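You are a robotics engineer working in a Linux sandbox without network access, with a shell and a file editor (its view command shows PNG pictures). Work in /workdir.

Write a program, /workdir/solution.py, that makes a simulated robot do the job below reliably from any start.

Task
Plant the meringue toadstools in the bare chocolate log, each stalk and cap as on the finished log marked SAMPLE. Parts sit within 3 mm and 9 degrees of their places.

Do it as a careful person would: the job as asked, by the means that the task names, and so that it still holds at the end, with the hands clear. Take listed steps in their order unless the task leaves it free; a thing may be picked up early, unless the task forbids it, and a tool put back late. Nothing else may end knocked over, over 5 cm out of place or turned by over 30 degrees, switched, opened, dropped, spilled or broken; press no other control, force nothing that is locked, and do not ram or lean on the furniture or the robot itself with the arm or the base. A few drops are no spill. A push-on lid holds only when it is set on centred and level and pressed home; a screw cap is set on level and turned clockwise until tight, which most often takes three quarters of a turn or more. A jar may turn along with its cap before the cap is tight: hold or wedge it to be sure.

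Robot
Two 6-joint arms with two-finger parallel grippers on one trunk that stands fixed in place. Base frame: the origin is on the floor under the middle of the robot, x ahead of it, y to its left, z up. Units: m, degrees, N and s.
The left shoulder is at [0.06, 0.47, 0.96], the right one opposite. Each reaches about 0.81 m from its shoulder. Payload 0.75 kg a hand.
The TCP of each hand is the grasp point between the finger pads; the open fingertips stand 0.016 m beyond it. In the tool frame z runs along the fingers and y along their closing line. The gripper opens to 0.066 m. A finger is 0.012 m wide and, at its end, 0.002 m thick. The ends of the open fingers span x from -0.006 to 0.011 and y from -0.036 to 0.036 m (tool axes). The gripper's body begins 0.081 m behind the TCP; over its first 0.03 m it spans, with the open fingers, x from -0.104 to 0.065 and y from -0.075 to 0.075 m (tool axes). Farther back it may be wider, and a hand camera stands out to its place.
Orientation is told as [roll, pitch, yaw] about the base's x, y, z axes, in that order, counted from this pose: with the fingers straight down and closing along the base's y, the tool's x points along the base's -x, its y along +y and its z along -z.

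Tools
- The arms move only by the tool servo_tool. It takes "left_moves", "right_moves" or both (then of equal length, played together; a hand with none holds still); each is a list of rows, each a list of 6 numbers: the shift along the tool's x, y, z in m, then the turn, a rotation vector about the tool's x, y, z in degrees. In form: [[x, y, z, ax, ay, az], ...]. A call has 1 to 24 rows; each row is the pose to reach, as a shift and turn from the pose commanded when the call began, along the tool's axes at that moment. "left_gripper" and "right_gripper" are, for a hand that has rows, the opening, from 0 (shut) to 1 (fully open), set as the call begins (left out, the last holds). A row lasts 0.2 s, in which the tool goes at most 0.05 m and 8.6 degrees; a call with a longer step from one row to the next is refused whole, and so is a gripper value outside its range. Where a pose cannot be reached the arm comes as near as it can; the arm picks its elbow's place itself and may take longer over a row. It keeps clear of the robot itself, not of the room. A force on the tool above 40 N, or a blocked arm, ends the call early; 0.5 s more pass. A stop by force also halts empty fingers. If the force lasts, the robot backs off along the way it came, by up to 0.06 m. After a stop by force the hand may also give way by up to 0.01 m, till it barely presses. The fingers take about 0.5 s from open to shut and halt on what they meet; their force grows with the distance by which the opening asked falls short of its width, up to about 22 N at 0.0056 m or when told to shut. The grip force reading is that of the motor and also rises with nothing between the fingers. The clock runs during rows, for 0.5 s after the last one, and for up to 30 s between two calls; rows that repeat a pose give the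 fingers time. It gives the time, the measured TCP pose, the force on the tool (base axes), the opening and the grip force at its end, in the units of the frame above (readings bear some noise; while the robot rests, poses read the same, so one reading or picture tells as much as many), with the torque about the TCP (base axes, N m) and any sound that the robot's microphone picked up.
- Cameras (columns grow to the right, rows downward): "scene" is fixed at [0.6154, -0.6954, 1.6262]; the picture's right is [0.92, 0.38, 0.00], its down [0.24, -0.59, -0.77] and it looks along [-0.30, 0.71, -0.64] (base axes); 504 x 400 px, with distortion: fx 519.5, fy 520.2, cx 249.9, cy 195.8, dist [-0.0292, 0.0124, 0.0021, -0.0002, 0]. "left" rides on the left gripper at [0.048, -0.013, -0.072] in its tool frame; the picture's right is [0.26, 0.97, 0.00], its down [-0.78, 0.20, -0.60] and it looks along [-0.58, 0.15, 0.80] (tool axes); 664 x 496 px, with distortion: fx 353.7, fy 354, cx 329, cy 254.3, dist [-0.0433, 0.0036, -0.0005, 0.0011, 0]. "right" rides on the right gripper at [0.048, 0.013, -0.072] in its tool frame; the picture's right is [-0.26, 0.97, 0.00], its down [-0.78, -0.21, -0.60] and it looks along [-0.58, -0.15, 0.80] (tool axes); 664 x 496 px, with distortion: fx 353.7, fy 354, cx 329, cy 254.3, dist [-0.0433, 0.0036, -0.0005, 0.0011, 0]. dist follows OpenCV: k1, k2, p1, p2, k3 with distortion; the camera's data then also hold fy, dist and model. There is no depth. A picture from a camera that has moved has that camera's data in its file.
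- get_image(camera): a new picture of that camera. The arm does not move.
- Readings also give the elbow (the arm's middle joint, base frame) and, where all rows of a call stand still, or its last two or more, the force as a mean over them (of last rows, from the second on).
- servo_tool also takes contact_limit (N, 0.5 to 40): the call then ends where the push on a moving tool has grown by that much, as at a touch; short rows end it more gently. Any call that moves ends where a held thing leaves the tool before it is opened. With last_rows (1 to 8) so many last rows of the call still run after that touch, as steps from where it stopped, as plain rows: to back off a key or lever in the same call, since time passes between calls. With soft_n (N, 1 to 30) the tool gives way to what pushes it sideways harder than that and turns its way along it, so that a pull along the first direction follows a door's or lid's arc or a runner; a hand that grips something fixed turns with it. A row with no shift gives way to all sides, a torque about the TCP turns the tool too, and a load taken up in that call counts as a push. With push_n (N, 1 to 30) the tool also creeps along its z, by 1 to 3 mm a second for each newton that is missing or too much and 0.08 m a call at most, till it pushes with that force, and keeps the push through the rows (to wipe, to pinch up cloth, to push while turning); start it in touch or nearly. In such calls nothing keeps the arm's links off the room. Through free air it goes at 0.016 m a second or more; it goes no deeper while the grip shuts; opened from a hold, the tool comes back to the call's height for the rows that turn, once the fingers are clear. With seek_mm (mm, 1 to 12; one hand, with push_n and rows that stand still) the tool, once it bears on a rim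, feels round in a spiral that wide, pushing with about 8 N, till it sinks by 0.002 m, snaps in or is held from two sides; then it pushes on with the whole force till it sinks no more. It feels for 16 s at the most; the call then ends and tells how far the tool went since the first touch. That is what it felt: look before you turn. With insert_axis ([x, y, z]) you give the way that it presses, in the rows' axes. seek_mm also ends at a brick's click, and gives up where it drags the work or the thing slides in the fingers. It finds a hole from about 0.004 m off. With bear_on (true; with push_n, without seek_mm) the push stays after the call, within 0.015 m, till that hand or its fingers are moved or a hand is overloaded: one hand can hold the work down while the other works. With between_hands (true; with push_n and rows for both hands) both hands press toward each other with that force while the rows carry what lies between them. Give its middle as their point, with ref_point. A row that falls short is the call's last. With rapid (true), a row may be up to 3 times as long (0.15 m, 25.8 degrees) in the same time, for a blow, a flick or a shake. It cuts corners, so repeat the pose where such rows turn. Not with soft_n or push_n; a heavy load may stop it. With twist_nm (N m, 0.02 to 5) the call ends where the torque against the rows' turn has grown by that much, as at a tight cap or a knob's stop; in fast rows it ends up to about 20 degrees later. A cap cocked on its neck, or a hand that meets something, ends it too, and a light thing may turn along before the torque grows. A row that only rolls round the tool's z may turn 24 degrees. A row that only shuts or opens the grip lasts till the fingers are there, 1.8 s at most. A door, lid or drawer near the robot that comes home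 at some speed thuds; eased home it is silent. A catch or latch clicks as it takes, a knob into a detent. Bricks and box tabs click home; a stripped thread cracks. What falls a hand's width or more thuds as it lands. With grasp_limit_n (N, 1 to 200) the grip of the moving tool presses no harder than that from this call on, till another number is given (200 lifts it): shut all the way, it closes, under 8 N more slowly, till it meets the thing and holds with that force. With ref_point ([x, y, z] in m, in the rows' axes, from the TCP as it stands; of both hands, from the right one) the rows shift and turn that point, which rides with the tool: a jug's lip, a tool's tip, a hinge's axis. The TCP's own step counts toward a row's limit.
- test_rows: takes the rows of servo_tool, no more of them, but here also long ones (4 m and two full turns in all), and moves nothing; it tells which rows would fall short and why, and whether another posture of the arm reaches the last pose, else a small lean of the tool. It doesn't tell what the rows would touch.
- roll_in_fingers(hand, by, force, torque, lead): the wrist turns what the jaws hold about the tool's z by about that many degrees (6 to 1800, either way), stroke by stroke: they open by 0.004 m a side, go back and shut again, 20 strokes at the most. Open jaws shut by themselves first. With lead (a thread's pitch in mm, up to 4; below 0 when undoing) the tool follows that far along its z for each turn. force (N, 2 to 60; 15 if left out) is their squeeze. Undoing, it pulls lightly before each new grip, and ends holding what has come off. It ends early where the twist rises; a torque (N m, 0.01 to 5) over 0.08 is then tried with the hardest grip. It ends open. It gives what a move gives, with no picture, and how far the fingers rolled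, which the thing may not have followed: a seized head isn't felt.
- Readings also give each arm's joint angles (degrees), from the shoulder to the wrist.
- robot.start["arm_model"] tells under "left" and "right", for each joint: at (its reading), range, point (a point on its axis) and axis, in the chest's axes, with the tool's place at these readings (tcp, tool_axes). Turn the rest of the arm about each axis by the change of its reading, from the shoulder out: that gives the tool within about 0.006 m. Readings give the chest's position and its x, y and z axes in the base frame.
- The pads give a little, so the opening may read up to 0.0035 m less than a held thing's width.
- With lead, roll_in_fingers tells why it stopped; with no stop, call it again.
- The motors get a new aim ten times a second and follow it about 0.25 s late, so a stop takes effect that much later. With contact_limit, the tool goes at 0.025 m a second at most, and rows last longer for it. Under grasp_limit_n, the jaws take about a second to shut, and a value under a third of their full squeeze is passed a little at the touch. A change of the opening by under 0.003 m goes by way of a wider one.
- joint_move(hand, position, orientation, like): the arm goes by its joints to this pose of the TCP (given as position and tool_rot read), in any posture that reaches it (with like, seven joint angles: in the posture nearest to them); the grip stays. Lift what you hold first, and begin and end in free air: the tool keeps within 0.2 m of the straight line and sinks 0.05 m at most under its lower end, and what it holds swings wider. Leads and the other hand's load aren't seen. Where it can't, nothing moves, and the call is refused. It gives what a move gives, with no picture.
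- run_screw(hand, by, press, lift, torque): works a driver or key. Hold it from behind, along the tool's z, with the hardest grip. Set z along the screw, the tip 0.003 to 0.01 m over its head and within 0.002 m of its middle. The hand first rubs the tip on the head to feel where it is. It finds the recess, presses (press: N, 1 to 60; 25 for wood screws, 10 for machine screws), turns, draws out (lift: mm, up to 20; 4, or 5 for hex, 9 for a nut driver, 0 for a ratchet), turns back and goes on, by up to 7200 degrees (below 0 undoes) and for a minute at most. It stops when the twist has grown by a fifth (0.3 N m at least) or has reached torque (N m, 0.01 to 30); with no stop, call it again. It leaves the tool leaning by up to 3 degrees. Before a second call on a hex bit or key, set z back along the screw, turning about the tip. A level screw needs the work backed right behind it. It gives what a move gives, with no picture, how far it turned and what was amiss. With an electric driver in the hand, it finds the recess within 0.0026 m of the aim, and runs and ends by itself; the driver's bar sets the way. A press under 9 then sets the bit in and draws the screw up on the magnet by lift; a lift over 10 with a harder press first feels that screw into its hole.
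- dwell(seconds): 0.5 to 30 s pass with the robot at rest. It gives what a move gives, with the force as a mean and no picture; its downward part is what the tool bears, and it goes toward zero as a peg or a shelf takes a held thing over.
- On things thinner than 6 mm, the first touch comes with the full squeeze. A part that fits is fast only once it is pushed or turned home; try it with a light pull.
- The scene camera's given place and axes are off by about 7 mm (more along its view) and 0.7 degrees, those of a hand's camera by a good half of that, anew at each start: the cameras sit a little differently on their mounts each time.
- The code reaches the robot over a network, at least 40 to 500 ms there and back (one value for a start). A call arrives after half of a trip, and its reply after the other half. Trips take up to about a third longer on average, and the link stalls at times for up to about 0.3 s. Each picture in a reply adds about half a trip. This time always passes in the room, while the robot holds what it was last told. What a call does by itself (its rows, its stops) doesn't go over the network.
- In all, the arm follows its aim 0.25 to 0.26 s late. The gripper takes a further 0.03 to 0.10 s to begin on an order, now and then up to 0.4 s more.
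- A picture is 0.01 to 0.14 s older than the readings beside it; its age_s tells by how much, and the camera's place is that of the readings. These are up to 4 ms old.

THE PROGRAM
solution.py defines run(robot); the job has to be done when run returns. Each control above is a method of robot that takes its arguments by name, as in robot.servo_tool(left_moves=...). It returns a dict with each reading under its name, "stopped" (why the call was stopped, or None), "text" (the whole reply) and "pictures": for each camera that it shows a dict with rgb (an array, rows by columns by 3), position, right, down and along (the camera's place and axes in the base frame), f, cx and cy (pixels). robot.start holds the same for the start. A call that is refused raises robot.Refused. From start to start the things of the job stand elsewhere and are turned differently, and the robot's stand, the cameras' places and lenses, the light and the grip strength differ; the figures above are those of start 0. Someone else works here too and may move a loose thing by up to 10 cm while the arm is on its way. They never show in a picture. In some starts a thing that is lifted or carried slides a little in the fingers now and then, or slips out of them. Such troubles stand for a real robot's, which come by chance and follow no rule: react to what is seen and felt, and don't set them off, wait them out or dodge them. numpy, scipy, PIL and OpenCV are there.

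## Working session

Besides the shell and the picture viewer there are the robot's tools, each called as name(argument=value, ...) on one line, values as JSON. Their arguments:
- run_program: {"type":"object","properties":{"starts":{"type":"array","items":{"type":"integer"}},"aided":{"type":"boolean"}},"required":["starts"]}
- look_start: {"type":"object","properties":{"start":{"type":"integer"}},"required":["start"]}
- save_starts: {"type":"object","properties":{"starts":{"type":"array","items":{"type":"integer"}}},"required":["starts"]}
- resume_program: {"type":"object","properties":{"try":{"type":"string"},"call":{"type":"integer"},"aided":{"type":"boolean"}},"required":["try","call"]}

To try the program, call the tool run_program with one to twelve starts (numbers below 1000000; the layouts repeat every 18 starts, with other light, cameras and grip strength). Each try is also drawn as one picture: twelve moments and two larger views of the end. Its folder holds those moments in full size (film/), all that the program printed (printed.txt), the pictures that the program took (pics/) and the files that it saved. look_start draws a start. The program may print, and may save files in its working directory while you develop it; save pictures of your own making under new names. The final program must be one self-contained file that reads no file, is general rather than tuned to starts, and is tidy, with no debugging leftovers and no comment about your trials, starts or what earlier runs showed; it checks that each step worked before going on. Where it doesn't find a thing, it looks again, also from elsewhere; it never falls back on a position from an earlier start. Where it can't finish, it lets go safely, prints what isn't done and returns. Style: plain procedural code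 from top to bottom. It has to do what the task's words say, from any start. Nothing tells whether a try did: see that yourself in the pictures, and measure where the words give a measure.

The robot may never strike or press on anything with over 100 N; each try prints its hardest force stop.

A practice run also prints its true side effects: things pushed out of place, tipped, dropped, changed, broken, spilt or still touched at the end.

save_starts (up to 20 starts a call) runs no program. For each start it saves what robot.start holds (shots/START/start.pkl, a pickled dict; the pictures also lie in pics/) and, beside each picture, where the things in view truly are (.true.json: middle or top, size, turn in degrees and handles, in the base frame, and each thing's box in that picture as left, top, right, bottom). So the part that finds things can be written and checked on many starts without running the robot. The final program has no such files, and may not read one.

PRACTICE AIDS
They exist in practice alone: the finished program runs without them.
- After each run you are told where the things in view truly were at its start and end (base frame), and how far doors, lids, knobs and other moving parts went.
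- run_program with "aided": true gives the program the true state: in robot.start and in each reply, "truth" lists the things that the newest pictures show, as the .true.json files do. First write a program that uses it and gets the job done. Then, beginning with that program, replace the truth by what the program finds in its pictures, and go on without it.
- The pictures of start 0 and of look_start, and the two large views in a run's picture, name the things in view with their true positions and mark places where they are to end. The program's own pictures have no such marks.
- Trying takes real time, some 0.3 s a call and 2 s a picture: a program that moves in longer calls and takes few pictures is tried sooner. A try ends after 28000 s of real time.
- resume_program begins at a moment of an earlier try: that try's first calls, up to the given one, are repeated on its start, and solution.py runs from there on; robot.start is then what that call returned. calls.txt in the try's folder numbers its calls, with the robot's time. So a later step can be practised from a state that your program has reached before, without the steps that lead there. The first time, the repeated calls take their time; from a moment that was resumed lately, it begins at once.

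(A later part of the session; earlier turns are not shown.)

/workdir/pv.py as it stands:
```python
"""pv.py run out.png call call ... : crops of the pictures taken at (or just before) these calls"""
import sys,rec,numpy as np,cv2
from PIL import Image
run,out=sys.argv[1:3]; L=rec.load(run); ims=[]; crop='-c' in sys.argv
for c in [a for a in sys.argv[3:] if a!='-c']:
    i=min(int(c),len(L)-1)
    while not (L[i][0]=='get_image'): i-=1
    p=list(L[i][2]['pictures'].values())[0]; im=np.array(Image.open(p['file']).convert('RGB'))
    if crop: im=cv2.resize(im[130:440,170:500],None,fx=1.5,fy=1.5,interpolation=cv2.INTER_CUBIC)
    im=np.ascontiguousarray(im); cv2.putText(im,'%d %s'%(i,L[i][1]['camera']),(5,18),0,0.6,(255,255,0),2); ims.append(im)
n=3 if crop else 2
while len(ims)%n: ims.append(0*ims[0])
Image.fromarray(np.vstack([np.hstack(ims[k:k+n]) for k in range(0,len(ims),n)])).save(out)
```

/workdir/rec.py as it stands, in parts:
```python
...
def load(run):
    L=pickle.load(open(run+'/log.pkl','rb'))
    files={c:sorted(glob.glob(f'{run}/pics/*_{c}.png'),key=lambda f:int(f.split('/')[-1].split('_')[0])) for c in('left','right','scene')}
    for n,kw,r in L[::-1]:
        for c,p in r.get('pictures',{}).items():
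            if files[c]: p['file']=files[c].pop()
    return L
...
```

run_program(starts=[0,2,4,5,8,10], aided=true)

```text
start 0: the program ran to its end; ended at 1014 s after 435 calls; force stops 0; side effects: none; picture: runs/014_start0/film.png
truly, at the start (base frame, m): bare chocolate log middle [0.49, 0.11, 0.918], turned -90.0 degrees; tall toadstool stalk middle [0.442, -0.139, 0.925], turned 86.0 degrees; red toadstool cap middle [0.372, 0.222, 0.917], turned -54.0 degrees; short toadstool stalk middle [0.397, 0.3, 0.918], turned -73.0 degrees; yellow toadstool cap middle [0.343, -0.181, 0.909], turned 54.0 degrees; tall toadstool stalk middle [0.314, 0.023, 0.933], turned -62.0 degrees; brown toadstool cap middle [0.617, 0.106, 0.909], turned -134.0 degrees; short toadstool stalk middle [0.458, -0.084, 0.918], turned 35.0 degrees; red toadstool cap middle [0.285, 0.078, 0.917], turned -123.0 degrees; tall toadstool stalk middle [0.435, -0.048, 0.908], turned 98.0 degrees; yellow toadstool cap middle [0.293, 0.219, 0.917], turned 70.0 degrees; marble meringue board middle [0.331, 0.074, 0.904], turned -86.0 degrees; finished toadstool log middle [0.5, 0.44, 0.941], turned -90.0 degrees; brown food colour cap middle [0.596, -0.463, 0.965], turned -90.0 degrees; brown food colour bottle middle [0.596, -0.463, 0.932], turned -90.0 degrees; squirrel lid middle [0.688, -0.344, 1.018], turned -90.0 degrees
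truly, at the end (base frame, m): bare chocolate log middle [0.491, 0.11, 0.918], turned -90.0 degrees; tall toadstool stalk middle [0.5, 0.014, 0.947], turned 65.0 degrees; red toadstool cap middle [0.483, 0.063, 0.959], turned -84.0 degrees; yellow toadstool cap middle [0.5, 0.014, 0.973], turned 23.0 degrees; tall toadstool stalk middle [0.498, 0.207, 0.947], turned -33.0 degrees; brown toadstool cap middle [0.498, 0.111, 0.973], turned -125.0 degrees; red toadstool cap middle [0.498, 0.207, 0.973], turned -113.0 degrees; tall toadstool stalk middle [0.499, 0.11, 0.947], turned 47.0 degrees; yellow toadstool cap middle [0.483, 0.159, 0.959], turned 100.0 degrees; finished toadstool log middle [0.5, 0.44, 0.941], turned -90.0 degrees; brown food colour cap middle [0.596, -0.463, 0.965], turned -90.0 degrees; brown food colour bottle middle [0.596, -0.463, 0.932], turned -90.0 degrees
calibration: 94% of 5373 sightings fit, views off the model by 0.3 mm
sample: yellow on tall, red on short, brown on tall, yellow on short, red on tall
short stalk: it slid in the fingers
tall stalk: things have been moved
tall stalk: it slid in the fingers
all five toadstools are planted as on the sample
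[436 t=1014] END real 1562s cpu 174s

start 2: the program ran to its end; ended at 1969 s after 796 calls; force stops 0; side effects: none; picture: runs/014_start2/film.png
truly, at the start (base frame, m): bare chocolate log middle [0.54, 0.11, 0.918], turned -90.0 degrees; tall toadstool stalk middle [0.352, -0.126, 0.908], turned -176.0 degrees; red toadstool cap middle [0.326, 0.094, 0.917], turned -105.0 degrees; short toadstool stalk middle [0.434, 0.191, 0.926], turned 38.0 degrees; yellow toadstool cap middle [0.429, 0.111, 0.917], turned 160.0 degrees; tall toadstool stalk middle [0.63, 0.122, 0.925], turned 99.0 degrees; brown toadstool cap middle [0.411, 0.405, 0.909], turned -11.0 degrees; short toadstool stalk middle [0.43, 0.055, 0.926], turned 157.0 degrees; red toadstool cap middle [0.443, 0.254, 0.917], turned -23.0 degrees; tall toadstool stalk middle [0.397, -0.127, 0.908], turned -5.0 degrees; yellow toadstool cap middle [0.325, -0.033, 0.917], turned 143.0 degrees; marble meringue board middle [0.385, 0.09, 0.904], turned -90.0 degrees; finished toadstool log middle [0.55, 0.44, 0.941], turned -90.0 degrees; brown food colour cap middle [0.646, -0.463, 0.965], turned -90.0 degrees; brown food colour bottle middle [0.646, -0.463, 0.932], turned -90.0 degrees
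truly, at the end (base frame, m): bare chocolate log middle [0.54, 0.11, 0.918], turned -90.0 degrees; tall toadstool stalk middle [0.548, 0.111, 0.947], turned -143.0 degrees; red toadstool cap middle [0.532, 0.063, 0.959], turned -45.0 degrees; short toadstool stalk middle [0.532, 0.158, 0.94], turned 49.0 degrees; yellow toadstool cap middle [0.532, 0.157, 0.959], turned -180.0 degrees; tall toadstool stalk middle [0.549, 0.206, 0.947], turned 138.0 degrees; brown toadstool cap middle [0.548, 0.111, 0.973], turned -71.0 degrees; short toadstool stalk middle [0.532, 0.063, 0.94], turned -172.0 degrees; red toadstool cap middle [0.549, 0.206, 0.973], turned -43.0 degrees; tall toadstool stalk middle [0.548, 0.015, 0.947], turned 126.0 degrees; yellow toadstool cap middle [0.548, 0.015, 0.973], turned 123.0 degrees; finished toadstool log middle [0.55, 0.44, 0.941], turned -90.0 degrees; brown food colour cap middle [0.646, -0.463, 0.965], turned -90.0 degrees
calibration: 91% of 6384 sightings fit, views off the model by 0.3 mm
sample: yellow on tall, red on short, brown on tall, yellow on short, red on tall
short stalk: things have been moved
short stalk: things have been moved
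short stalk: things have been moved
tall stalk: things have been moved
tall stalk: things have been moved
tall stalk: things have been moved
tall stalk: things have been moved
tall stalk: things have been moved
tall stalk: things have been moved
yellow cap: it slid in the fingers
all five toadstools are planted as on the sample
[797 t=1969] END real 2851s cpu 414s

start 4: the program crashed; ended at 626 s after 229 calls; force stops 0; side effects: none; picture: runs/014_start4/film.png
truly, at the start (base frame, m): bare chocolate log middle [0.558, -0.094, 0.918], turned -61.0 degrees; tall toadstool stalk middle [0.347, 0.211, 0.925], turned 113.0 degrees; red toadstool cap middle [0.354, -0.02, 0.917], turned -180.0 degrees; short toadstool stalk middle [0.432, -0.02, 0.909], turned -94.0 degrees; yellow toadstool cap middle [0.374, -0.211, 0.917], turned 103.0 degrees; tall toadstool stalk middle [0.302, 0.228, 0.925], turned 83.0 degrees; brown toadstool cap middle [0.346, -0.147, 0.917], turned -9.0 degrees; short toadstool stalk middle [0.431, 0.039, 0.909], turned 90.0 degrees; red toadstool cap middle [0.396, 0.135, 0.917], turned 107.0 degrees; tall toadstool stalk middle [0.35, -0.31, 0.925], turned -70.0 degrees; yellow toadstool cap middle [0.264, -0.124, 0.913], turned -81.0 degrees; marble meringue board middle [0.342, -0.044, 0.904], turned -90.0 degrees; finished toadstool log middle [0.5, 0.29, 0.941], turned -90.0 degrees
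truly, at the end (base frame, m): bare chocolate log middle [0.558, -0.094, 0.918], turned -61.0 degrees; tall toadstool stalk middle [0.347, 0.211, 0.925], turned 113.0 degrees; red toadstool cap middle [0.354, -0.02, 0.917], turned -180.0 degrees; short toadstool stalk middle [0.574, -0.14, 0.94], turned -26.0 degrees; yellow toadstool cap middle [0.374, -0.211, 0.917], turned 103.0 degrees; tall toadstool stalk middle [0.302, 0.228, 0.925], turned 83.0 degrees; brown toadstool cap middle [0.345, -0.147, 0.917], turned -9.0 degrees; short toadstool stalk middle [0.528, -0.056, 0.94], turned 13.0 degrees; red toadstool cap middle [0.396, 0.135, 0.917], turned 107.0 degrees; tall toadstool stalk middle [0.35, -0.31, 0.925], turned -70.0 degrees; yellow toadstool cap middle [0.264, -0.124, 0.913], turned -80.0 degrees; marble meringue board middle [0.342, -0.043, 0.904], turned -90.0 degrees; brown food colour bottle middle [0.595, -0.613, 0.932], turned -90.0 degrees; walnut-shaped bowl middle [0.688, -0.492, 0.932], turned -90.0 degrees; finished toadstool log middle [0.5, 0.29, 0.941], turned -90.0 degrees; squirrel lid middle [0.687, -0.495, 1.018], turned -90.0 degrees
calibration: 92% of 5576 sightings fit, views off the model by 0.2 mm
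sample: yellow on tall, red on short, brown on tall, yellow on short, red on tall
short stalk: it didn't go in
short stalk: it didn't go in
tall stalk: the fingers didn't close on it
[230 t=625] END real 948s cpu 164s
Traceback (most recent call last):
  File "solution.py", line 4, in run
    drv.main(robot)
    ~~~~~~~~^^^^^^^
  File "/workdir/drv.py", line 54, in main
    if resume is None: dev.run(robot)
                       ~~~~~~~^^^^^^^
  File "/workdir/dev.py", line 1643, in run
    plant_all(job)
    ~~~~~~~~~^^^^^
  File "/workdir/dev.py", line 1633, in plant_all
    look_again(job)
    ~~~~~~~~~~^^^^^
  File "/workdir/dev.py", line 1311, in look_again
    views = survey(job)
  File "/workdir/dev.py", line 1184, in survey
    sweep(robot, arm, station(arm, *place))
    ~~~~~^^^^^^^^^^^^^^^^^^^^^^^^^^^^^^^^^^
  File "/workdir/dev.py", line 1176, in sweep
    return follow(robot, arm, sweep_to(arm, arm["q"], posture_for(arm, goal)))
  File "/workdir/dev.py", line 254, in follow
    stopped = send(robot, arm, aims + aims[-1:] * 2, **options)
  File "/workdir/dev.py", line 234, in send
    reply = robot.servo_tool(**{arm["hand"] + "_moves": rows}, **options)
  File "/workdir/rec.py", line 11, in f
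    try: r=getattr(s.r,n)(**kw)
           ~~~~~~~~~~~~~~^^^^^^
Refused: row 1 steps farther than a row can; nothing moved

start 5: the program ran to its end; ended at 787 s after 367 calls; force stops 0; side effects: none; picture: runs/014_start5/film.png
truly, at the start (base frame, m): bare chocolate log middle [0.531, -0.045, 0.918], turned -85.0 degrees; tall toadstool stalk middle [0.328, -0.086, 0.933], turned 20.0 degrees; red toadstool cap middle [0.375, 0.033, 0.917], turned -175.0 degrees; short toadstool stalk middle [0.395, 0.15, 0.908], turned 13.0 degrees; yellow toadstool cap middle [0.312, 0.008, 0.914], turned -173.0 degrees; tall toadstool stalk middle [0.309, -0.035, 0.925], turned -21.0 degrees; brown toadstool cap middle [0.425, 0.184, 0.909], turned 110.0 degrees; short toadstool stalk middle [0.388, -0.271, 0.918], turned 153.0 degrees; red toadstool cap middle [0.419, 0.266, 0.909], turned -104.0 degrees; tall toadstool stalk middle [0.312, -0.138, 0.925], turned -73.0 degrees; yellow toadstool cap middle [0.506, -0.291, 0.909], turned -120.0 degrees; marble meringue board middle [0.385, -0.06, 0.904], turned -90.0 degrees; finished toadstool log middle [0.55, 0.29, 0.941], turned -90.0 degrees
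truly, at the end (base frame, m): bare chocolate log middle [0.531, -0.045, 0.918], turned -85.0 degrees; tall toadstool stalk middle [0.539, -0.044, 0.947], turned -9.0 degrees; red toadstool cap middle [0.527, -0.093, 0.959], turned 164.0 degrees; short toadstool stalk middle [0.519, 0.002, 0.94], turned -160.0 degrees; yellow toadstool cap middle [0.518, 0.002, 0.959], turned 86.0 degrees; tall toadstool stalk middle [0.531, 0.051, 0.947], turned 9.0 degrees; brown toadstool cap middle [0.538, -0.043, 0.973], turned 61.0 degrees; short toadstool stalk middle [0.527, -0.093, 0.94], turned 171.0 degrees; red toadstool cap middle [0.53, 0.051, 0.973], turned -144.0 degrees; tall toadstool stalk middle [0.547, -0.139, 0.947], turned -90.0 degrees; yellow toadstool cap middle [0.547, -0.139, 0.973], turned -110.0 degrees; brown food colour cap middle [0.646, -0.613, 0.965], turned -90.0 degrees; finished toadstool log middle [0.55, 0.29, 0.941], turned -90.0 degrees
calibration: 91% of 6365 sightings fit, views off the model by 0.4 mm
sample: yellow on tall, red on short, brown on tall, yellow on short, red on tall
tall stalk: it slid in the fingers
all five toadstools are planted as on the sample
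[368 t=787] END real 1187s cpu 133s

start 8: the program ran to its end; ended at 1881 s after 664 calls; force stops 0; side effects: none; picture: runs/014_start8/film.png
truly, at the start (base frame, m): bare chocolate log middle [0.608, 0.132, 0.918], turned 84.0 degrees; tall toadstool stalk middle [0.428, -0.022, 0.908], turned 73.0 degrees; red toadstool cap middle [0.339, 0.108, 0.917], turned -21.0 degrees; short toadstool stalk middle [0.503, 0.014, 0.918], turned 156.0 degrees; yellow toadstool cap middle [0.251, 0.07, 0.909], turned 6.0 degrees; tall toadstool stalk middle [0.439, 0.049, 0.925], turned -166.0 degrees; brown toadstool cap middle [0.397, 0.367, 0.909], turned -10.0 degrees; short toadstool stalk middle [0.307, -0.119, 0.909], turned 179.0 degrees; red toadstool cap middle [0.262, 0.162, 0.915], turned -130.0 degrees; tall toadstool stalk middle [0.448, -0.118, 0.925], turned -151.0 degrees; yellow toadstool cap middle [0.313, -0.034, 0.917], turned -119.0 degrees; marble meringue board middle [0.335, 0.09, 0.904], turned -90.0 degrees; finished toadstool log middle [0.5, 0.44, 0.941], turned -90.0 degrees
truly, at the end (base frame, m): bare chocolate log middle [0.607, 0.132, 0.918], turned 84.0 degrees; tall toadstool stalk middle [0.428, -0.022, 0.908], turned 73.0 degrees; red toadstool cap middle [0.339, 0.108, 0.917], turned -21.0 degrees; short toadstool stalk middle [0.62, 0.179, 0.94], turned 167.0 degrees; yellow toadstool cap middle [0.251, 0.07, 0.909], turned 6.0 degrees; tall toadstool stalk middle [0.439, 0.049, 0.925], turned -166.0 degrees; brown toadstool cap middle [0.397, 0.367, 0.909], turned -10.0 degrees; short toadstool stalk middle [0.609, 0.083, 0.94], turned -85.0 degrees; red toadstool cap middle [0.262, 0.162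, 0.915], turned -130.0 degrees; tall toadstool stalk middle [0.448, -0.118, 0.925], turned -151.0 degrees; yellow toadstool cap middle [0.313, -0.034, 0.917], turned -119.0 degrees; finished toadstool log middle [0.5, 0.44, 0.941], turned -90.0 degrees; brown food colour cap middle [0.596, -0.463, 0.965], turned -90.0 degrees; brown food colour bottle middle [0.596, -0.463, 0.932], turned -90.0 degrees
calibration: 97% of 5656 sightings fit, views off the model by 0.3 mm
sample: yellow on tall, red on short, brown on tall, yellow on short, red on tall
short stalk: it slid in the fingers
tall stalk: things have been moved
tall stalk: things have been moved
tall stalk: things have been moved
tall stalk: things have been moved
tall stalk: things have been moved
tall stalk: things have been moved
short stalk: things have been moved
tall stalk: things have been moved
tall stalk: things have been moved
short stalk: things have been moved
tall stalk: things have been moved
tall stalk: things have been moved
not done: the tall stalk for hole 1
not done: the yellow cap for hole 1
not done: the red cap for hole 2
not done: the tall stalk for hole 3
not done: the brown cap for hole 3
not done: the yellow cap for hole 4
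not done: the tall stalk for hole 5
not done: the red cap for hole 5
[665 t=1881] END real 2656s cpu 477s

start 10: the program ran to its end; ended at 2274 s after 844 calls; force stops 0; side effects: none; picture: runs/014_start10/film.png
truly, at the start (base frame, m): bare chocolate log middle [0.534, -0.074, 0.918], turned -90.0 degrees; tall toadstool stalk middle [0.292, -0.339, 0.925], turned 129.0 degrees; red toadstool cap middle [0.294, 0.174, 0.909], turned -18.0 degrees; short toadstool stalk middle [0.398, 0.015, 0.926], turned 43.0 degrees; yellow toadstool cap middle [0.389, -0.08, 0.917], turned -21.0 degrees; tall toadstool stalk middle [0.311, -0.002, 0.933], turned 149.0 degrees; brown toadstool cap middle [0.373, 0.152, 0.909], turned 110.0 degrees; short toadstool stalk middle [0.484, -0.338, 0.918], turned 78.0 degrees; red toadstool cap middle [0.356, -0.263, 0.917], turned 164.0 degrees; tall toadstool stalk middle [0.243, 0.025, 0.908], turned 82.0 degrees; yellow toadstool cap middle [0.386, -0.177, 0.917], turned -43.0 degrees; marble meringue board middle [0.331, -0.123, 0.904], turned -93.0 degrees; finished toadstool log middle [0.5, 0.24, 0.941], turned -90.0 degrees
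truly, at the end (base frame, m): bare chocolate log middle [0.534, -0.074, 0.918], turned -90.0 degrees; tall toadstool stalk middle [0.542, -0.17, 0.947], turned 129.0 degrees; red toadstool cap middle [0.542, 0.021, 0.973], turned -40.0 degrees; short toadstool stalk middle [0.525, -0.027, 0.94], turned 19.0 degrees; yellow toadstool cap middle [0.527, -0.03, 0.959], turned -24.0 degrees; tall toadstool stalk middle [0.551, -0.064, 0.951], turned 133.0 degrees; brown toadstool cap middle [0.532, -0.084, 0.953], turned -2.0 degrees; short toadstool stalk middle [0.525, -0.122, 0.94], turned 97.0 degrees; red toadstool cap middle [0.525, -0.122, 0.959], turned 128.0 degrees; tall toadstool stalk middle [0.541, 0.022, 0.947], turned -42.0 degrees; yellow toadstool cap middle [0.542, -0.17, 0.973], turned -52.0 degrees; brown food colour cap middle [0.595, -0.663, 0.965], turned -90.0 degrees; brown food colour bottle middle [0.595, -0.663, 0.932], turned -90.0 degrees; finished toadstool log middle [0.5, 0.24, 0.941], turned -90.0 degrees; squirrel lid middle [0.687, -0.545, 1.018], turned -90.0 degrees
calibration: 91% of 5339 sightings fit, views off the model by 0.3 mm
sample: yellow on tall, red on short, brown on tall, yellow on short, red on tall
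tall stalk: it slid in the fingers
brown cap: things have been moved
tall stalk: the fingers didn't close on it
brown cap: it didn't stay where it was put
yellow cap: things have been moved
yellow cap: things have been moved
yellow cap: things have been moved
yellow cap: things have been moved
yellow cap: things have been moved
yellow cap: things have been moved
not done: the tall stalk for hole 3
not done: the brown cap for hole 3
not done: the yellow cap for hole 4
[845 t=2274] END real 3205s cpu 485s
```

```bash
cd /workdir; echo ==4; grep -v "settle\|intruded False" runs/014_start4/debug.txt | cut -c1-150 | head -90
```

```text
==4
[44 t=114] stock (31s)
[44 t=114]    part tall [ 354.4 -307.6  925.9] lean 0 score 1.67 float 1.1
[44 t=114]    part tall [300.9 230.  924.6] lean 0 score 1.70 float -0.1
[44 t=114]    part tall [346.4 213.7 924.3] lean 0 score 1.52 float -0.5
[44 t=114]    part short [434.  -16.5 908.6] lean 89 score 1.85 float -0.4
[44 t=114]    part short [432.1  41.9 908.3] lean 91 score 1.86 float -0.3
[44 t=114]    part yellow [ 377.5 -209.1  917.2] lean 0 score 1.88 float 0.0
[44 t=114]    part yellow [ 267.4 -122.3  912.9] lean 14 score 1.83 float -0.7
[44 t=114]    part brown [ 347.9 -145.   917.6] lean 0 score 1.53 float 0.4
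[44 t=114]    part red [355.7 -17.9 916.8] lean 0 score 1.86 float -0.2
[44 t=114]    part red [396.3 137.6 916.7] lean 0 score 1.87 float -0.2
[44 t=114]    planted [0, 0, 0, 0, 0] log [560.9 -89.2 900.1] level 899.8
[44 t=114] PLAN short at [432.1  41.9 908.3] lean 91 -> spot [290.   80.  917.1] lean 92 by left cost 15.7 ease 0 tilt 14 open 32 (52s)
[48 t=155]   refit[pick] short [-0.4  0.1 -0.3] lean 91.8 score 1.72
[50 t=160]   refit[pick] short [-0.2  0.1  0.4] lean 91.6 score 1.83
[54 t=170]   pick None open 15.8
[56 t=175]   in_hand [-0.2  0.3 -0.6 -0.1 -2.  -0.3] open 15.8 (0.7s)
[56 t=175]   goal [0. 0. 0.] (0.3s)
[58 t=180]   in_hand [-0.2  0.4 -0.2 -0.1 -1.9 -0.5] open 15.8 (0.6s)
[58 t=180]   goal [0. 0. 0.] (0.0s)
[61 t=188]   lodged None [-0.7  0.2 -1.3  0.   0.3  0.2]
[64 t=194]   refit[confirm] short [-0.7  1.8 -0.3] lean 92.3 score 1.50
[64 t=194]   confirm True
[64 t=194] PLAN short at [307.3  81.8 916.2] lean 92 -> hole 3 by left cost 2.1 ease 0 tilt 37 open 32 (0s)
[67 t=202]   refit[pick] short [-0.3 -0.1  0.2] lean 90.7 score 1.24
[69 t=208]   refit[pick] short [-0.   0.1  0.1] lean 89.7 score 1.23
[79 t=230]   pick None open 16.1
[82 t=240]   in_hand [-0.7 -0.1 -0.3 -0.3 -0.7  0.4] open 16.1 (0.7s)
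[82 t=240]   goal [ 0.5 -1.1  0.1] (0.1s)
[84 t=246]   in_hand [-0.8 -0.1 -0.  -0.2 -1.1  0.3] open 16.1 (0.8s)
[84 t=246]   goal [ 0.5 -1.6 -0.2] (0.1s)
[93 t=265]   in_hand [-3.9  0.1 -0.8 -0.5 -1.6  0.8] open 16.2 (0.7s)
[94 t=269]   lodged it didn't go in [ 1.8 -1.3 28.  -0.5 -0.9  0. ]
[94 t=269]   bring: it didn't go in
[96 t=273]   in_hand [-3.2 -0.1 -2.3 -0.8 -3.   1.2] open 16.2 (0.8s)
[96 t=273]   goal [ 0.3 -1.   0.3] (0.1s)
[98 t=278]   in_hand [-3.3 -0.1 -1.9 -0.9 -4.5  1.4] open 16.2 (0.7s)
[98 t=278]   goal [ 0.2 -1.4 -0.1] (0.1s)
[103 t=288]   in_hand [-3.5  0.4 -2.2 -0.1  0.3  0.2] open 16.2 (0.7s)
[103 t=288]   lodged None [ 0.5 -0.3  8.4  2.7  2.9  0. ]
[106 t=297]   refit[confirm] short [ 0.  -0.8 -0.4] lean 1.2 score 1.47
[106 t=297]   confirm True
[106 t=297] PLAN short at [434.  -16.5 908.6] lean 89 -> spot [ 410.  -268.   908.8] lean 92 by right cost 16.0 ease 0 tilt 15 open 32 (25s)
[112 t=342]   refit[pick] short [ 0.1 -0.1 -0.1] lean 90.3 score 1.69
[114 t=347]   refit[pick] short [-0.3 -0.   1. ] lean 91.1 score 1.80
[118 t=358]   pick None open 16.1
[120 t=364]   in_hand [-0.7 -0.2 -0.5 -0.  -2.1 -0.2] open 16.1 (0.1s)
[120 t=364]   goal [0. 0. 0.] (0.4s)
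[122 t=369]   in_hand [-0.8 -0.3 -0.4 -0.  -2.  -0.2] open 16.1 (0.1s)
[122 t=369]   goal [0. 0. 0.] (0.0s)
[131 t=388]   lodged None [ 0.2  0.4  0.1 -0.  -0.1 -0.2]
[134 t=394]   refit[confirm] short [-0.6 -0.8  0.1] lean 91.7 score 1.70
[134 t=394]   confirm True
[134 t=394] PLAN short at [ 427.4 -268.8  908.2] lean 92 -> hole 1 by right cost 1.8 ease 0 tilt 37 open 32 (0s)
[137 t=402]   refit[pick] short [-0.2 -0.2  0.1] lean 90.6 score 1.65
[139 t=408]   refit[pick] short [ 0.2 -0.   0.6] lean 88.8 score 1.75
[148 t=428]   pick None open 15.2
[151 t=438]   in_hand [ 1.4 -0.1  1.7 -0.4  1.   0.5] open 15.1 (0.7s)
[151 t=438]   goal [-0.1 -0.2  0.7] (0.1s)
[153 t=443]   in_hand [ 1.5 -0.   1.3 -0.2 -0.3  0.3] open 15.1 (0.7s)
[153 t=443]   goal [-0.1 -0.   0.6] (0.1s)
[165 t=468]   in_hand [ 1.3 -0.1  2.  -0.3 -5.8  0.5] open 14.8 (0.7s)
[166 t=472]   lodged it didn't go in [ 5.7 -4.7 28.  -0.5 -7.6  0. ]
[166 t=472]   bring: it didn't go in
[168 t=476]   in_hand [ 1.4  0.   1.  -0.8 -1.2  1.1] open 14.8 (0.1s)
[168 t=476]   goal [-0.2 -0.1  0.6] (0.1s)
[170 t=481]   in_hand [ 1.5 -0.1  1.7 -0.6 -6.   0.8] open 14.8 (0.7s)
[170 t=481]   goal [-0.3  0.   0.4] (0.1s)
[182 t=504]   in_hand [ 1.1 -0.1  2.2 -0.4  3.3  0.5] open 14.7 (0.7s)
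[182 t=504]   lodged None [-1.4 -1.3  0.5 -1.6  9.   0. ]
[185 t=513]   refit[confirm] short [-0.9 -0.7 -0. ] lean 1.1 score 1.64
[185 t=513]   confirm True
[185 t=513] PLAN tall at [ 354.4 -307.6  925.9] lean 0 -> hole 2 by right cost 1.2 ease 0 tilt 35 open 32 (1s)
[189 t=525]   refit[pick] tall [ 0.3  0.4 -1. ] lean 0.1 score 1.66
[191 t=530]   refit[pick] tall [ 0.   0.1 -0.2] lean 0.1 score 1.65
[202 t=555]   pick the fingers didn't close on it open 32.0
[230 t=625] Traceback (most recent call last):
  File "/workdir/drv.py", line 54, in main
    if resume is None: dev.run(robot)
                       ~~~~~~~^^^^^^^
  File "/workdir/dev.py", line 1643, in run
    plant_all(job)
    ~~~~~~~~~^^^^^
  File "/workdir/dev.py", line 1633, in plant_all
    look_again(job)
    ~~~~~~~~~~^^^^^
  File "/workdir/dev.py", line 1311, in look_again
    views = survey(job)
  File "/workdir/dev.py", line 1184, in survey
    sweep(robot, arm, station(arm, *place))
```

```bash
cd /workdir; cat > lg.py <<'EOF'
"""lg.py run from to hand kind : calls with readings"""
import rec,sys,numpy as np
np.set_printoptions(precision=1,suppress=True,linewidth=200)
run,a,b,hand=sys.argv[1:5]; kind=sys.argv[5] if len(sys.argv)>5 else 'zzz'
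L=rec.load(run)
for i in range(int(a),min(int(b)+1,len(L))):
    n,k,r=L[i]
    if n=='get_image':
        c=np.array(r['pictures'][k['camera']]['position'])
        print(i,'img',[(np.array(t['centre'])*1000,t.get('tilt')) for t in r.get('truth',[]) if t['name'].startswith(kind) and np.linalg.norm(np.array(t['centre'])-c)<0.2])
    elif 'refused' in r: print(i,'REFUSED',r['refused'],np.array(k.get(hand+'_moves'))[:2]*[1000,1000,1000,1,1,1])
    else: print(i,len(k.get(hand+'_moves',[])),r.get('t'),np.array(r[hand+'_position'])*1000,r[hand+'_tool_rot'],'w',r[hand+'_grip_width'],r[hand+'_finger_force'],'F',r[hand+'_contact_force'],'q',r[hand+'_joint angles'],r['stopped'] or '')
EOF
grep settle runs/014_start4/debug.txt; python3 lg.py runs/014_start4 68 104 left short | cut -c1-190;  python3 lg.py runs/014_start4 189 203 right tall | cut -c1-190; python3 lg.py runs/014_start4 224 231 right tall | cut -c1-190
```

```text
[52 t=164]   settle True [-0.1 -0.1 -0.2 -0.1 -0.1  0.2]
[59 t=184]   settle True [ 0.1  0.1 -1.7 -0.   0.1 -0.1]
[77 t=224]   settle True [-0.7 -0.   0.5  0.2  0.1 -0.3]
[90 t=260]   settle True [ 0.6 -0.1  1.2 -0.1 -0.5  0.6]
[100 t=284]   settle True [-0.1  0.  -0.7 -0.2  0.3  0.5]
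[116 t=352]   settle True [-0.  -0.2  0.3  0.3  0.3 -0.5]
[129 t=384]   settle True [-0.4  0.1 -0.3  0.1  0.1 -0.1]
[146 t=422]   settle True [ 0.1 -0.4 -0.1 -0.  -0.1 -0.3]
[162 t=463]   settle True [-1.1  0.2 -2.4 -0.8  4.2  1.3]
[179 t=499]   settle True [ 0.7  0.5  2.5  0.1 -0.8 -0.1]
[200 t=549]   settle False [-24.   -5.7 -73.3 -21.2  42.6   2.8]
68 img [(array([432., -20., 909.]), 90), (array([307.,  80., 917.]), 90)]
69 5 211.3 [317.9  78.5 927.9] [-1.3, 35.1, -2.0] w 0.0319 0.1 F [10.3, -9.3, 0.5] q [46.4, 42.0, 0.0, 58.0, 25.6, 104.4, 45.7] 
70 4 213.1 [317.   79.2 923.5] [-1.2, 35.2, -1.8] w 0.0322 0.1 F [4.3, -2.7, 6.5] q [46.4, 42.0, 0.0, 58.9, 25.5, 103.7, 45.5] 
71 4 214.9 [318.7  77.1 925.5] [-2.1, 34.6, -2.5] w 0.0319 0.0 F [4.0, -1.7, -2.7] q [46.4, 41.8, 0.0, 58.6, 25.6, 103.2, 45.2] 
72 4 216.8 [318.3  78.  928.5] [-2.1, 34.6, -2.6] w 0.0319 0.1 F [0.0, -0.8, -4.0] q [46.4, 41.5, 0.0, 58.5, 25.5, 103.6, 45.2] 
73 4 218.7 [316.5  79.1 923.6] [-1.6, 34.9, -2.0] w 0.0318 0.1 F [5.4, -3.8, 7.5] q [46.4, 41.5, 0.0, 59.6, 25.6, 103.0, 45.3] 
74 4 220.5 [317.4  77.9 926.6] [-2.2, 34.4, -2.0] w 0.0319 0.0 F [0.6, -0.5, -3.4] q [46.3, 41.1, 0.0, 59.7, 25.6, 102.6, 45.4] 
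75 4 222.4 [319.6  76.9 924.4] [-2.0, 34.6, -1.6] w 0.0319 0.1 F [-8.9, 9.2, -1.7] q [46.2, 41.8, 0.0, 58.8, 25.8, 102.8, 45.7] 
76 4 224.2 [319.   77.9 925.3] [-2.0, 34.8, -2.0] w 0.0319 0.0 F [6.1, -6.6, -2.2] q [46.2, 41.8, 0.0, 58.7, 25.8, 103.3, 45.4] 
77 5 227.2 [318.6  78.5 927.2] [-1.8, 34.9, -2.0] w 0.0161 9.9 F [9.9, -10.1, 0.8] q [46.2, 41.6, 0.0, 58.7, 25.8, 103.6, 45.5] 
78 8 230.4 [316.8  78.3 952.4] [-1.5, 35.2, -2.0] w 0.0161 9.6 F [2.2, -1.6, -2.6] q [46.4, 40.8, 0.0, 55.5, 26.3, 107.6, 47.5] 
79 24 236.4 [437.8 -12.3 979. ] [-28.4, -29.3, -37.2] w 0.0161 9.5 F [9.7, -9.2, 0.1] q [44.0, 33.2, 0.0, 65.7, 31.7, 53.4, -13.8] 
80 12 239.9 [ 501.7   -7.8 1007.2] [0.3, -55.2, -61.5] w 0.0161 9.5 F [6.7, -5.6, -0.5] q [42.7, 29.9, 0.0, 73.5, 34.6, 27.2, -42.6] 
81 img [(array([432., -20., 909.]), 90), (array([506., -15., 992.]), 0)]
82 15 245.5 [525.3 -50.8 982.8] [0.3, -54.7, -61.1] w 0.0161 9.1 F [1.4, -0.8, 2.4] q [44.5, 41.7, 0.0, 57.1, 26.9, 30.4, -33.4] 
83 img [(array([432., -20., 909.]), 90), (array([530., -58., 967.]), 1)]
84 5 249.4 [524.4 -51.5 972. ] [-0.2, -54.3, -61.0] w 0.0161 9.5 F [-4.9, 5.1, -0.6] q [44.5, 42.4, 0.0, 57.7, 28.1, 29.9, -34.7] 
85 4 251.9 [526.1 -50.6 971.3] [-0.3, -54.3, -60.6] w 0.0161 10.0 F [-7.7, 6.2, 0.3] q [44.4, 42.5, 0.0, 57.7, 28.0, 29.7, -34.5] 
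86 4 253.8 [524.6 -50.1 970.2] [-0.8, -54.0, -60.7] w 0.0161 9.3 F [1.9, -2.1, -3.4] q [44.2, 42.5, 0.0, 57.8, 28.8, 30.2, -35.4] 
87 4 256.5 [527.  -51.  976.8] [0.6, -54.7, -62.0] w 0.0161 9.8 F [1.2, -0.6, -2.9] q [44.2, 42.4, 0.0, 57.1, 28.6, 30.2, -35.8] 
88 4 258.3 [526.  -51.6 972.9] [-1.3, -54.6, -60.3] w 0.0161 10.0 F [-0.3, 0.6, 2.1] q [44.2, 42.7, 0.0, 57.1, 29.4, 30.3, -35.6] 
89 4 260.2 [525.  -50.9 971.5] [-0.8, -54.1, -61.0] w 0.0161 9.0 F [3.8, -4.3, -3.1] q [44.2, 42.7, 0.0, 57.2, 29.1, 30.7, -35.8] 
90 6 262.5 [527.5 -51.9 969. ] [-0.5, -54.9, -60.6] w 0.0161 9.9 F [1.8, -1.9, 7.4] q [44.2, 42.9, 0.0, 57.7, 29.7, 29.0, -36.1] 
91 8 265.1 [527.5 -52.5 965.4] [0.3, -55.5, -60.9] w 0.0162 10.1 F [6.7, -5.2, 9.7] q [44.4, 42.9, 0.0, 58.7, 30.1, 27.2, -36.8] 
92 img [(array([432., -20., 909.]), 90), (array([531., -58., 953.]), 4)]
93 8 269.3 [526.1 -51.  982.1] [-0.1, -54.8, -60.6] w 0.0162 9.9 F [-0.6, 0.3, -3.4] q [44.4, 41.9, 0.0, 56.9, 27.0, 30.4, -33.3] 
94 11 272.6 [ 503.    -7.9 1002.8] [-1.1, -53.5, -60.2] w 0.0162 9.8 F [9.0, -8.9, 0.3] q [42.6, 30.9, 0.0, 71.8, 32.3, 29.4, -39.7] 
95 img [(array([432., -20., 909.]), 90), (array([506., -13., 991.]), 3)]
96 14 278.2 [525.4 -49.9 978.6] [-1.6, -52.3, -59.9] w 0.0162 10.0 F [-3.9, 4.1, 0.8] q [44.2, 42.9, 0.0, 54.4, 25.3, 34.4, -31.2] 
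97 img [(array([432., -20., 909.]), 90), (array([529., -55., 966.]), 2)]
98 4 281.7 [525.2 -51.6 972.2] [-3.1, -51.3, -58.8] w 0.0162 9.9 F [-9.4, 9.9, -1.0] q [44.2, 44.1, 0.0, 53.0, 25.1, 35.8, -30.3] 
99 4 283.5 [525.5 -51.1 970.6] [-1.6, -51.0, -60.3] w 0.0162 9.7 F [-2.4, 2.6, 1.2] q [44.2, 44.2, 0.0, 53.0, 24.5, 35.8, -30.7] 
100 7 286.0 [527.  -52.3 964.6] [-2.3, -51.8, -59.1] w 0.0162 10.1 F [4.9, -3.2, 8.8] q [44.3, 44.5, 0.0, 54.0, 25.5, 33.7, -31.1] 
101 7 288.4 [526.8 -52.8 962.4] [-1.8, -52.0, -59.5] w 0.0162 10.2 F [-1.5, 1.3, 7.8] q [44.4, 44.5, 0.0, 54.5, 25.7, 33.0, -31.6] 
102 img [(array([432., -20., 909.]), 90), (array([530., -57., 953.]), 1)]
103 5 293.0 [526.2 -52.5 962.2] [-1.8, -52.1, -59.8] w 0.026 0.2 F [5.0, -4.4, 1.6] q [44.3, 44.4, 0.0, 54.7, 26.2, 33.0, -32.2] 
104 16 297.3 [512.9 -28.9 998.1] [-1.7, -51.6, -60.1] w 0.026 0.1 F [9.7, -8.9, -1.5] q [43.5, 36.7, 0.0, 61.5, 26.3, 34.6, -32.7] 
189 13 530.5 [ 353.8 -291.   955. ] [0.0, -41.3, 53.7] w 0.0317 0.2 F [0.3, -0.6, 3.7] q [18.7, -16.2, 0.0, 138.3, 47.3, 31.0, -70.7] 
190 img [(array([ 350., -310.,  925.]), 0)]
191 8 533.9 [ 362.1 -293.3  951.3] [-0.9, -42.8, 53.0] w 0.0317 0.0 F [-2.1, -1.4, 0.7] q [17.9, -15.0, 0.0, 138.9, 52.1, 28.5, -75.6] 
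192 5 536.0 [ 359.7 -289.7  948.9] [-3.6, -47.9, 57.2] w 0.0317 0.1 F [6.0, 1.5, -1.2] q [16.8, -14.9, 0.0, 142.4, 69.3, 27.4, -95.8] 
193 5 538.0 [ 364.  -286.6  963. ] [-9.8, -55.9, 61.6] w 0.0317 0.2 F [6.6, 2.1, -0.1] q [15.9, -16.2, 0.0, 145.8, 91.8, 27.7, -119.1] 
194 5 540.1 [ 372.5 -292.3  975.3] [-19.7, -62.9, 66.1] w 0.0317 0.1 F [7.3, 0.0, -2.0] q [15.9, -16.9, 0.0, 149.6, 117.6, 28.8, -143.6] 
195 5 542.1 [ 379.6 -300.9  986.2] [-35.0, -67.5, 75.3] w 0.0317 0.0 F [5.3, 1.1, -1.5] q [17.0, -17.0, 0.0, 152.9, 140.7, 32.6, -165.7] 
196 5 543.5 [ 386.9 -304.8 1006.8] [-52.2, -70.7, 89.4] w 0.0317 0.2 F [6.2, 2.7, -1.6] q [17.0, -17.2, 0.0, 153.5, 149.6, 38.0, -174.6] 
197 6 544.7 [ 387.2 -305.1 1015.1] [-58.7, -71.5, 95.9] w 0.0317 0.1 F [6.4, 3.8, -1.3] q [16.4, -17.5, 0.0, 153.6, 149.4, 40.1, -175.0] 
198 6 547.0 [ 381.7 -305.6 1015. ] [-61.3, -71.6, 99.2] w 0.0317 0.0 F [6.7, 2.8, -3.2] q [15.8, -18.0, 0.0, 154.7, 148.2, 41.9, -174.8] 
199 6 549.2 [ 377.3 -305.8 1012.6] [-62.4, -71.3, 100.9] w 0.0317 0.1 F [5.9, 0.5, -1.9] q [15.5, -18.1, 0.0, 155.6, 147.6, 43.1, -175.2] 
200 5 552.8 [ 377.  -305.8 1011.9] [-61.9, -71.4, 100.2] w 0.0 9.2 F [5.3, -0.7, -1.6] q [15.9, -18.2, 0.0, 155.7, 148.3, 42.8, -175.6] 
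201 5 555.4 [ 377.2 -306.  1012.4] [-62.4, -71.4, 100.5] w 0.032 0.0 F [0.0, -0.7, 1.1] q [15.9, -18.2, 0.0, 155.8, 148.6, 42.9, -175.8] 
202 24 557.2 [ 375.6 -296.2 1085.9] [-112.2, -69.4, 152.1] w 0.032 0.1 F [1.1, 0.7, -5.0] q [14.7, -20.6, 0.0, 152.9, 147.6, 55.5, -175.6] 
203 24 563.2 [ 240.9 -436.3  977.3] [33.6, -31.0, -45.3] w 0.032 0.1 F [4.3, 1.7, -0.2] q [22.1, -67.5, 0.0, 159.4, -14.8, 45.7, 64.0] 
224 img []
225 0 620.7 [ 238.6 -436.8  977.1] [33.5, -30.8, -45.7] w 0.032 0.2 F [0.9, 0.1, -0.3] q [23.4, -68.1, 0.0, 159.4, -16.0, 46.9, 66.0] 
226 24 622.9 [ 303.1 -404.7  937.6] [51.3, -32.7, -79.3] w 0.032 0.1 F [0.0, -2.9, 2.1] q [52.9, -27.3, 0.0, 162.1, -80.8, 51.6, 175.1] 
227 4 624.7 [ 298.4 -403.1  937.7] [49.6, -32.8, -77.1] w 0.032 0.1 F [4.1, 2.4, -3.9] q [53.6, -29.1, 0.0, 162.1, -78.1, 51.2, 171.2] 
228 img [(array([ 350., -310.,  925.]), 0)]
229 REFUSED row 1 steps farther than a row can; nothing moved [[-18.9  -3.2  25.6   5.5  -4.3  11.9]
 [-37.1  -7.   49.2  10.2 -10.6  22.2]]
```

```bash
cd /workdir; python3 - <<'EOF'
import rec,numpy as np
np.set_printoptions(precision=1,suppress=True,linewidth=200)
L=rec.load('/workdir/runs/014_start4')
print(L[0][2]['arm_model']['right']['range'])
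for i in (187,189,191,192,193,203):
    n,k,r=L[i]; print(i,np.array(k['right_moves'])[-1]*[1000,1000,1000,1,1,1]); print(r['text'][:260].replace('\n',' | ')); print([k for k in r if not k.startswith(('left','right'))], r['right_elbow'])
print(L[191][2]['text'])
import glob
for d in sorted(glob.glob('/workdir/runs/01[34]_*')):
    L=rec.load(d); odd=[(i,r['text'].split('t:')[0][:100]) for i,(n,k,r) in enumerate(L) if n=='servo_tool' and 'text' in r and len(r['text'].split('t:')[0])>20]
    print(d,len(odd),odd[:3])
EOF
python3 pv.py runs/014_start4 v/a.png 188 190 92 102
```

```text
[[-175.0, 175.0], [-104.0, 70.0], [0.0, 0.0], [2.0, 178.0], [-175.0, 175.0], [-105.0, 126.0], [-175.0, 175.0]]
187 [0. 0. 0. 0. 0. 0.]
t: 525.0 | left_position: [0.2677, 0.5221, 1.1735] | left_tool_rot: [-0.9, -1.5, -0.4] | left_contact_force: [-0.1, 1.5, 0.0] | left_mean force: [-0.11, 0.06, 0.1] | left_ft_torque: [0.03, -0.02, -0.01] | left_grip_width: 0.026 | left_finger_force: 0.2 | left_joint angles: [-
['stopped', 'text', 't', 'chest position', 'chest axes', 'truth', 'pictures'] [0.0049, -0.4884, 1.2603]
189 [ 1.5 -9.2 28.9  1.2 -0.2  0.6]
t: 530.5 | left_position: [0.2677, 0.5221, 1.1735] | left_tool_rot: [-0.9, -1.5, -0.4] | left_contact_force: [-1.0, 0.0, 0.0] | left_mean force: [-0.09, -0.08, -0.14] | left_ft_torque: [0.0, 0.02, -0.03] | left_grip_width: 0.026 | left_finger_force: 0.1 | left_joint angles: [
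['stopped', 'text', 't', 'chest position', 'chest axes', 'truth', 'pictures'] [0.0349, -0.4779, 1.2656]
191 [-2.  -8.   3.9  1.2 -1.4  0.4]
t: 533.9 | left_position: [0.2677, 0.5221, 1.1735] | left_tool_rot: [-0.9, -1.5, -0.4] | left_contact_force: [0.3, 0.5, 0.2] | left_mean force: [-0.03, 0.07, 0.05] | left_ft_torque: [-0.01, 0.01, -0.02] | left_grip_width: 0.026 | left_finger_force: 0.1 | left_joint angles: [-
['stopped', 'text', 't', 'chest position', 'chest axes', 'truth', 'pictures'] [0.0395, -0.4774, 1.2652]
192 [-1.4  3.9 -2.5  0.5 -5.9 -2.8]
t: 536.0 | left_position: [0.2677, 0.5221, 1.1735] | left_tool_rot: [-0.9, -1.5, -0.4] | left_contact_force: [-0.2, -1.0, -0.7] | left_mean force: [0.17, -0.06, -0.08] | left_ft_torque: [-0.01, 0.0, -0.02] | left_grip_width: 0.026 | left_finger_force: 0.1 | left_joint angles:
['stopped', 'text', 't', 'chest position', 'chest axes', 'truth', 'pictures'] [0.0395, -0.4774, 1.2652]
193 [-13.8  -3.9  -5.9   2.7  -8.   -2. ]
t: 538.0 | left_position: [0.2677, 0.5221, 1.1735] | left_tool_rot: [-0.9, -1.5, -0.4] | left_contact_force: [1.0, -0.2, -0.7] | left_mean force: [0.11, 0.0, 0.38] | left_ft_torque: [-0.03, -0.01, 0.03] | left_grip_width: 0.026 | left_finger_force: 0.1 | left_joint angles: [-
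['stopped', 'text', 't', 'chest position', 'chest axes', 'truth', 'pictures'] [0.0302, -0.4768, 1.2633]
203 [  84.2   12.6 -210.1   46.6   48.2   66.3]
t: 563.2 | left_position: [0.2677, 0.5221, 1.1735] | left_tool_rot: [-0.9, -1.5, -0.4] | left_contact_force: [0.3, -0.1, -0.5] | left_ft_torque: [0.01, -0.02, 0.01] | left_grip_width: 0.026 | left_finger_force: 0.0 | left_joint angles: [-15.2, -23.9, 0.0, 91.4, 1.3, 111.3, 
['stopped', 'text', 't', 'chest position', 'chest axes', 'truth', 'pictures'] [-0.1756, -0.5673, 1.1269]
t: 533.9
left_position: [0.2677, 0.5221, 1.1735]
left_tool_rot: [-0.9, -1.5, -0.4]
left_contact_force: [0.3, 0.5, 0.2]
left_mean force: [-0.03, 0.07, 0.05]
left_ft_torque: [-0.01, 0.01, -0.02]
left_grip_width: 0.026
left_finger_force: 0.1
left_joint angles: [-15.2, -23.9, 0.0, 91.4, 1.3, 111.3, -15.2]
left_elbow: [-0.0042, 0.4535, 1.2576]
right_position: [0.3621, -0.2933, 0.9513]
right_tool_rot: [-0.9, -42.8, 53.0]
right_contact_force: [-2.1, -1.4, 0.7]
right_mean force: [-2.27, -0.12, 0.42]
right_ft_torque: [-0.02, -0.12, -0.13]
right_grip_width: 0.0317
right_finger_force: 0.0
right_joint angles: [17.9, -15.0, 0.0, 138.9, 52.1, 28.5, -75.6]
right_elbow: [0.0395, -0.4774, 1.2652]
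right joints allow a turn about the tool's z of: [250.0, -100.0]
chest position: [-0.0, 0.0001, 0.96]
chest axes: [[1.0, 0.0, 0.0], [0.0, 1.0, 0.0], [0.0, 0.0, 1.0]]
/workdir/runs/013_start1 0 []
/workdir/runs/014_start0 0 []
/workdir/runs/014_start10 0 []
/workdir/runs/014_start2 0 []
/workdir/runs/014_start4 0 []
/workdir/runs/014_start5 0 []
/workdir/runs/014_start8 0 []
```

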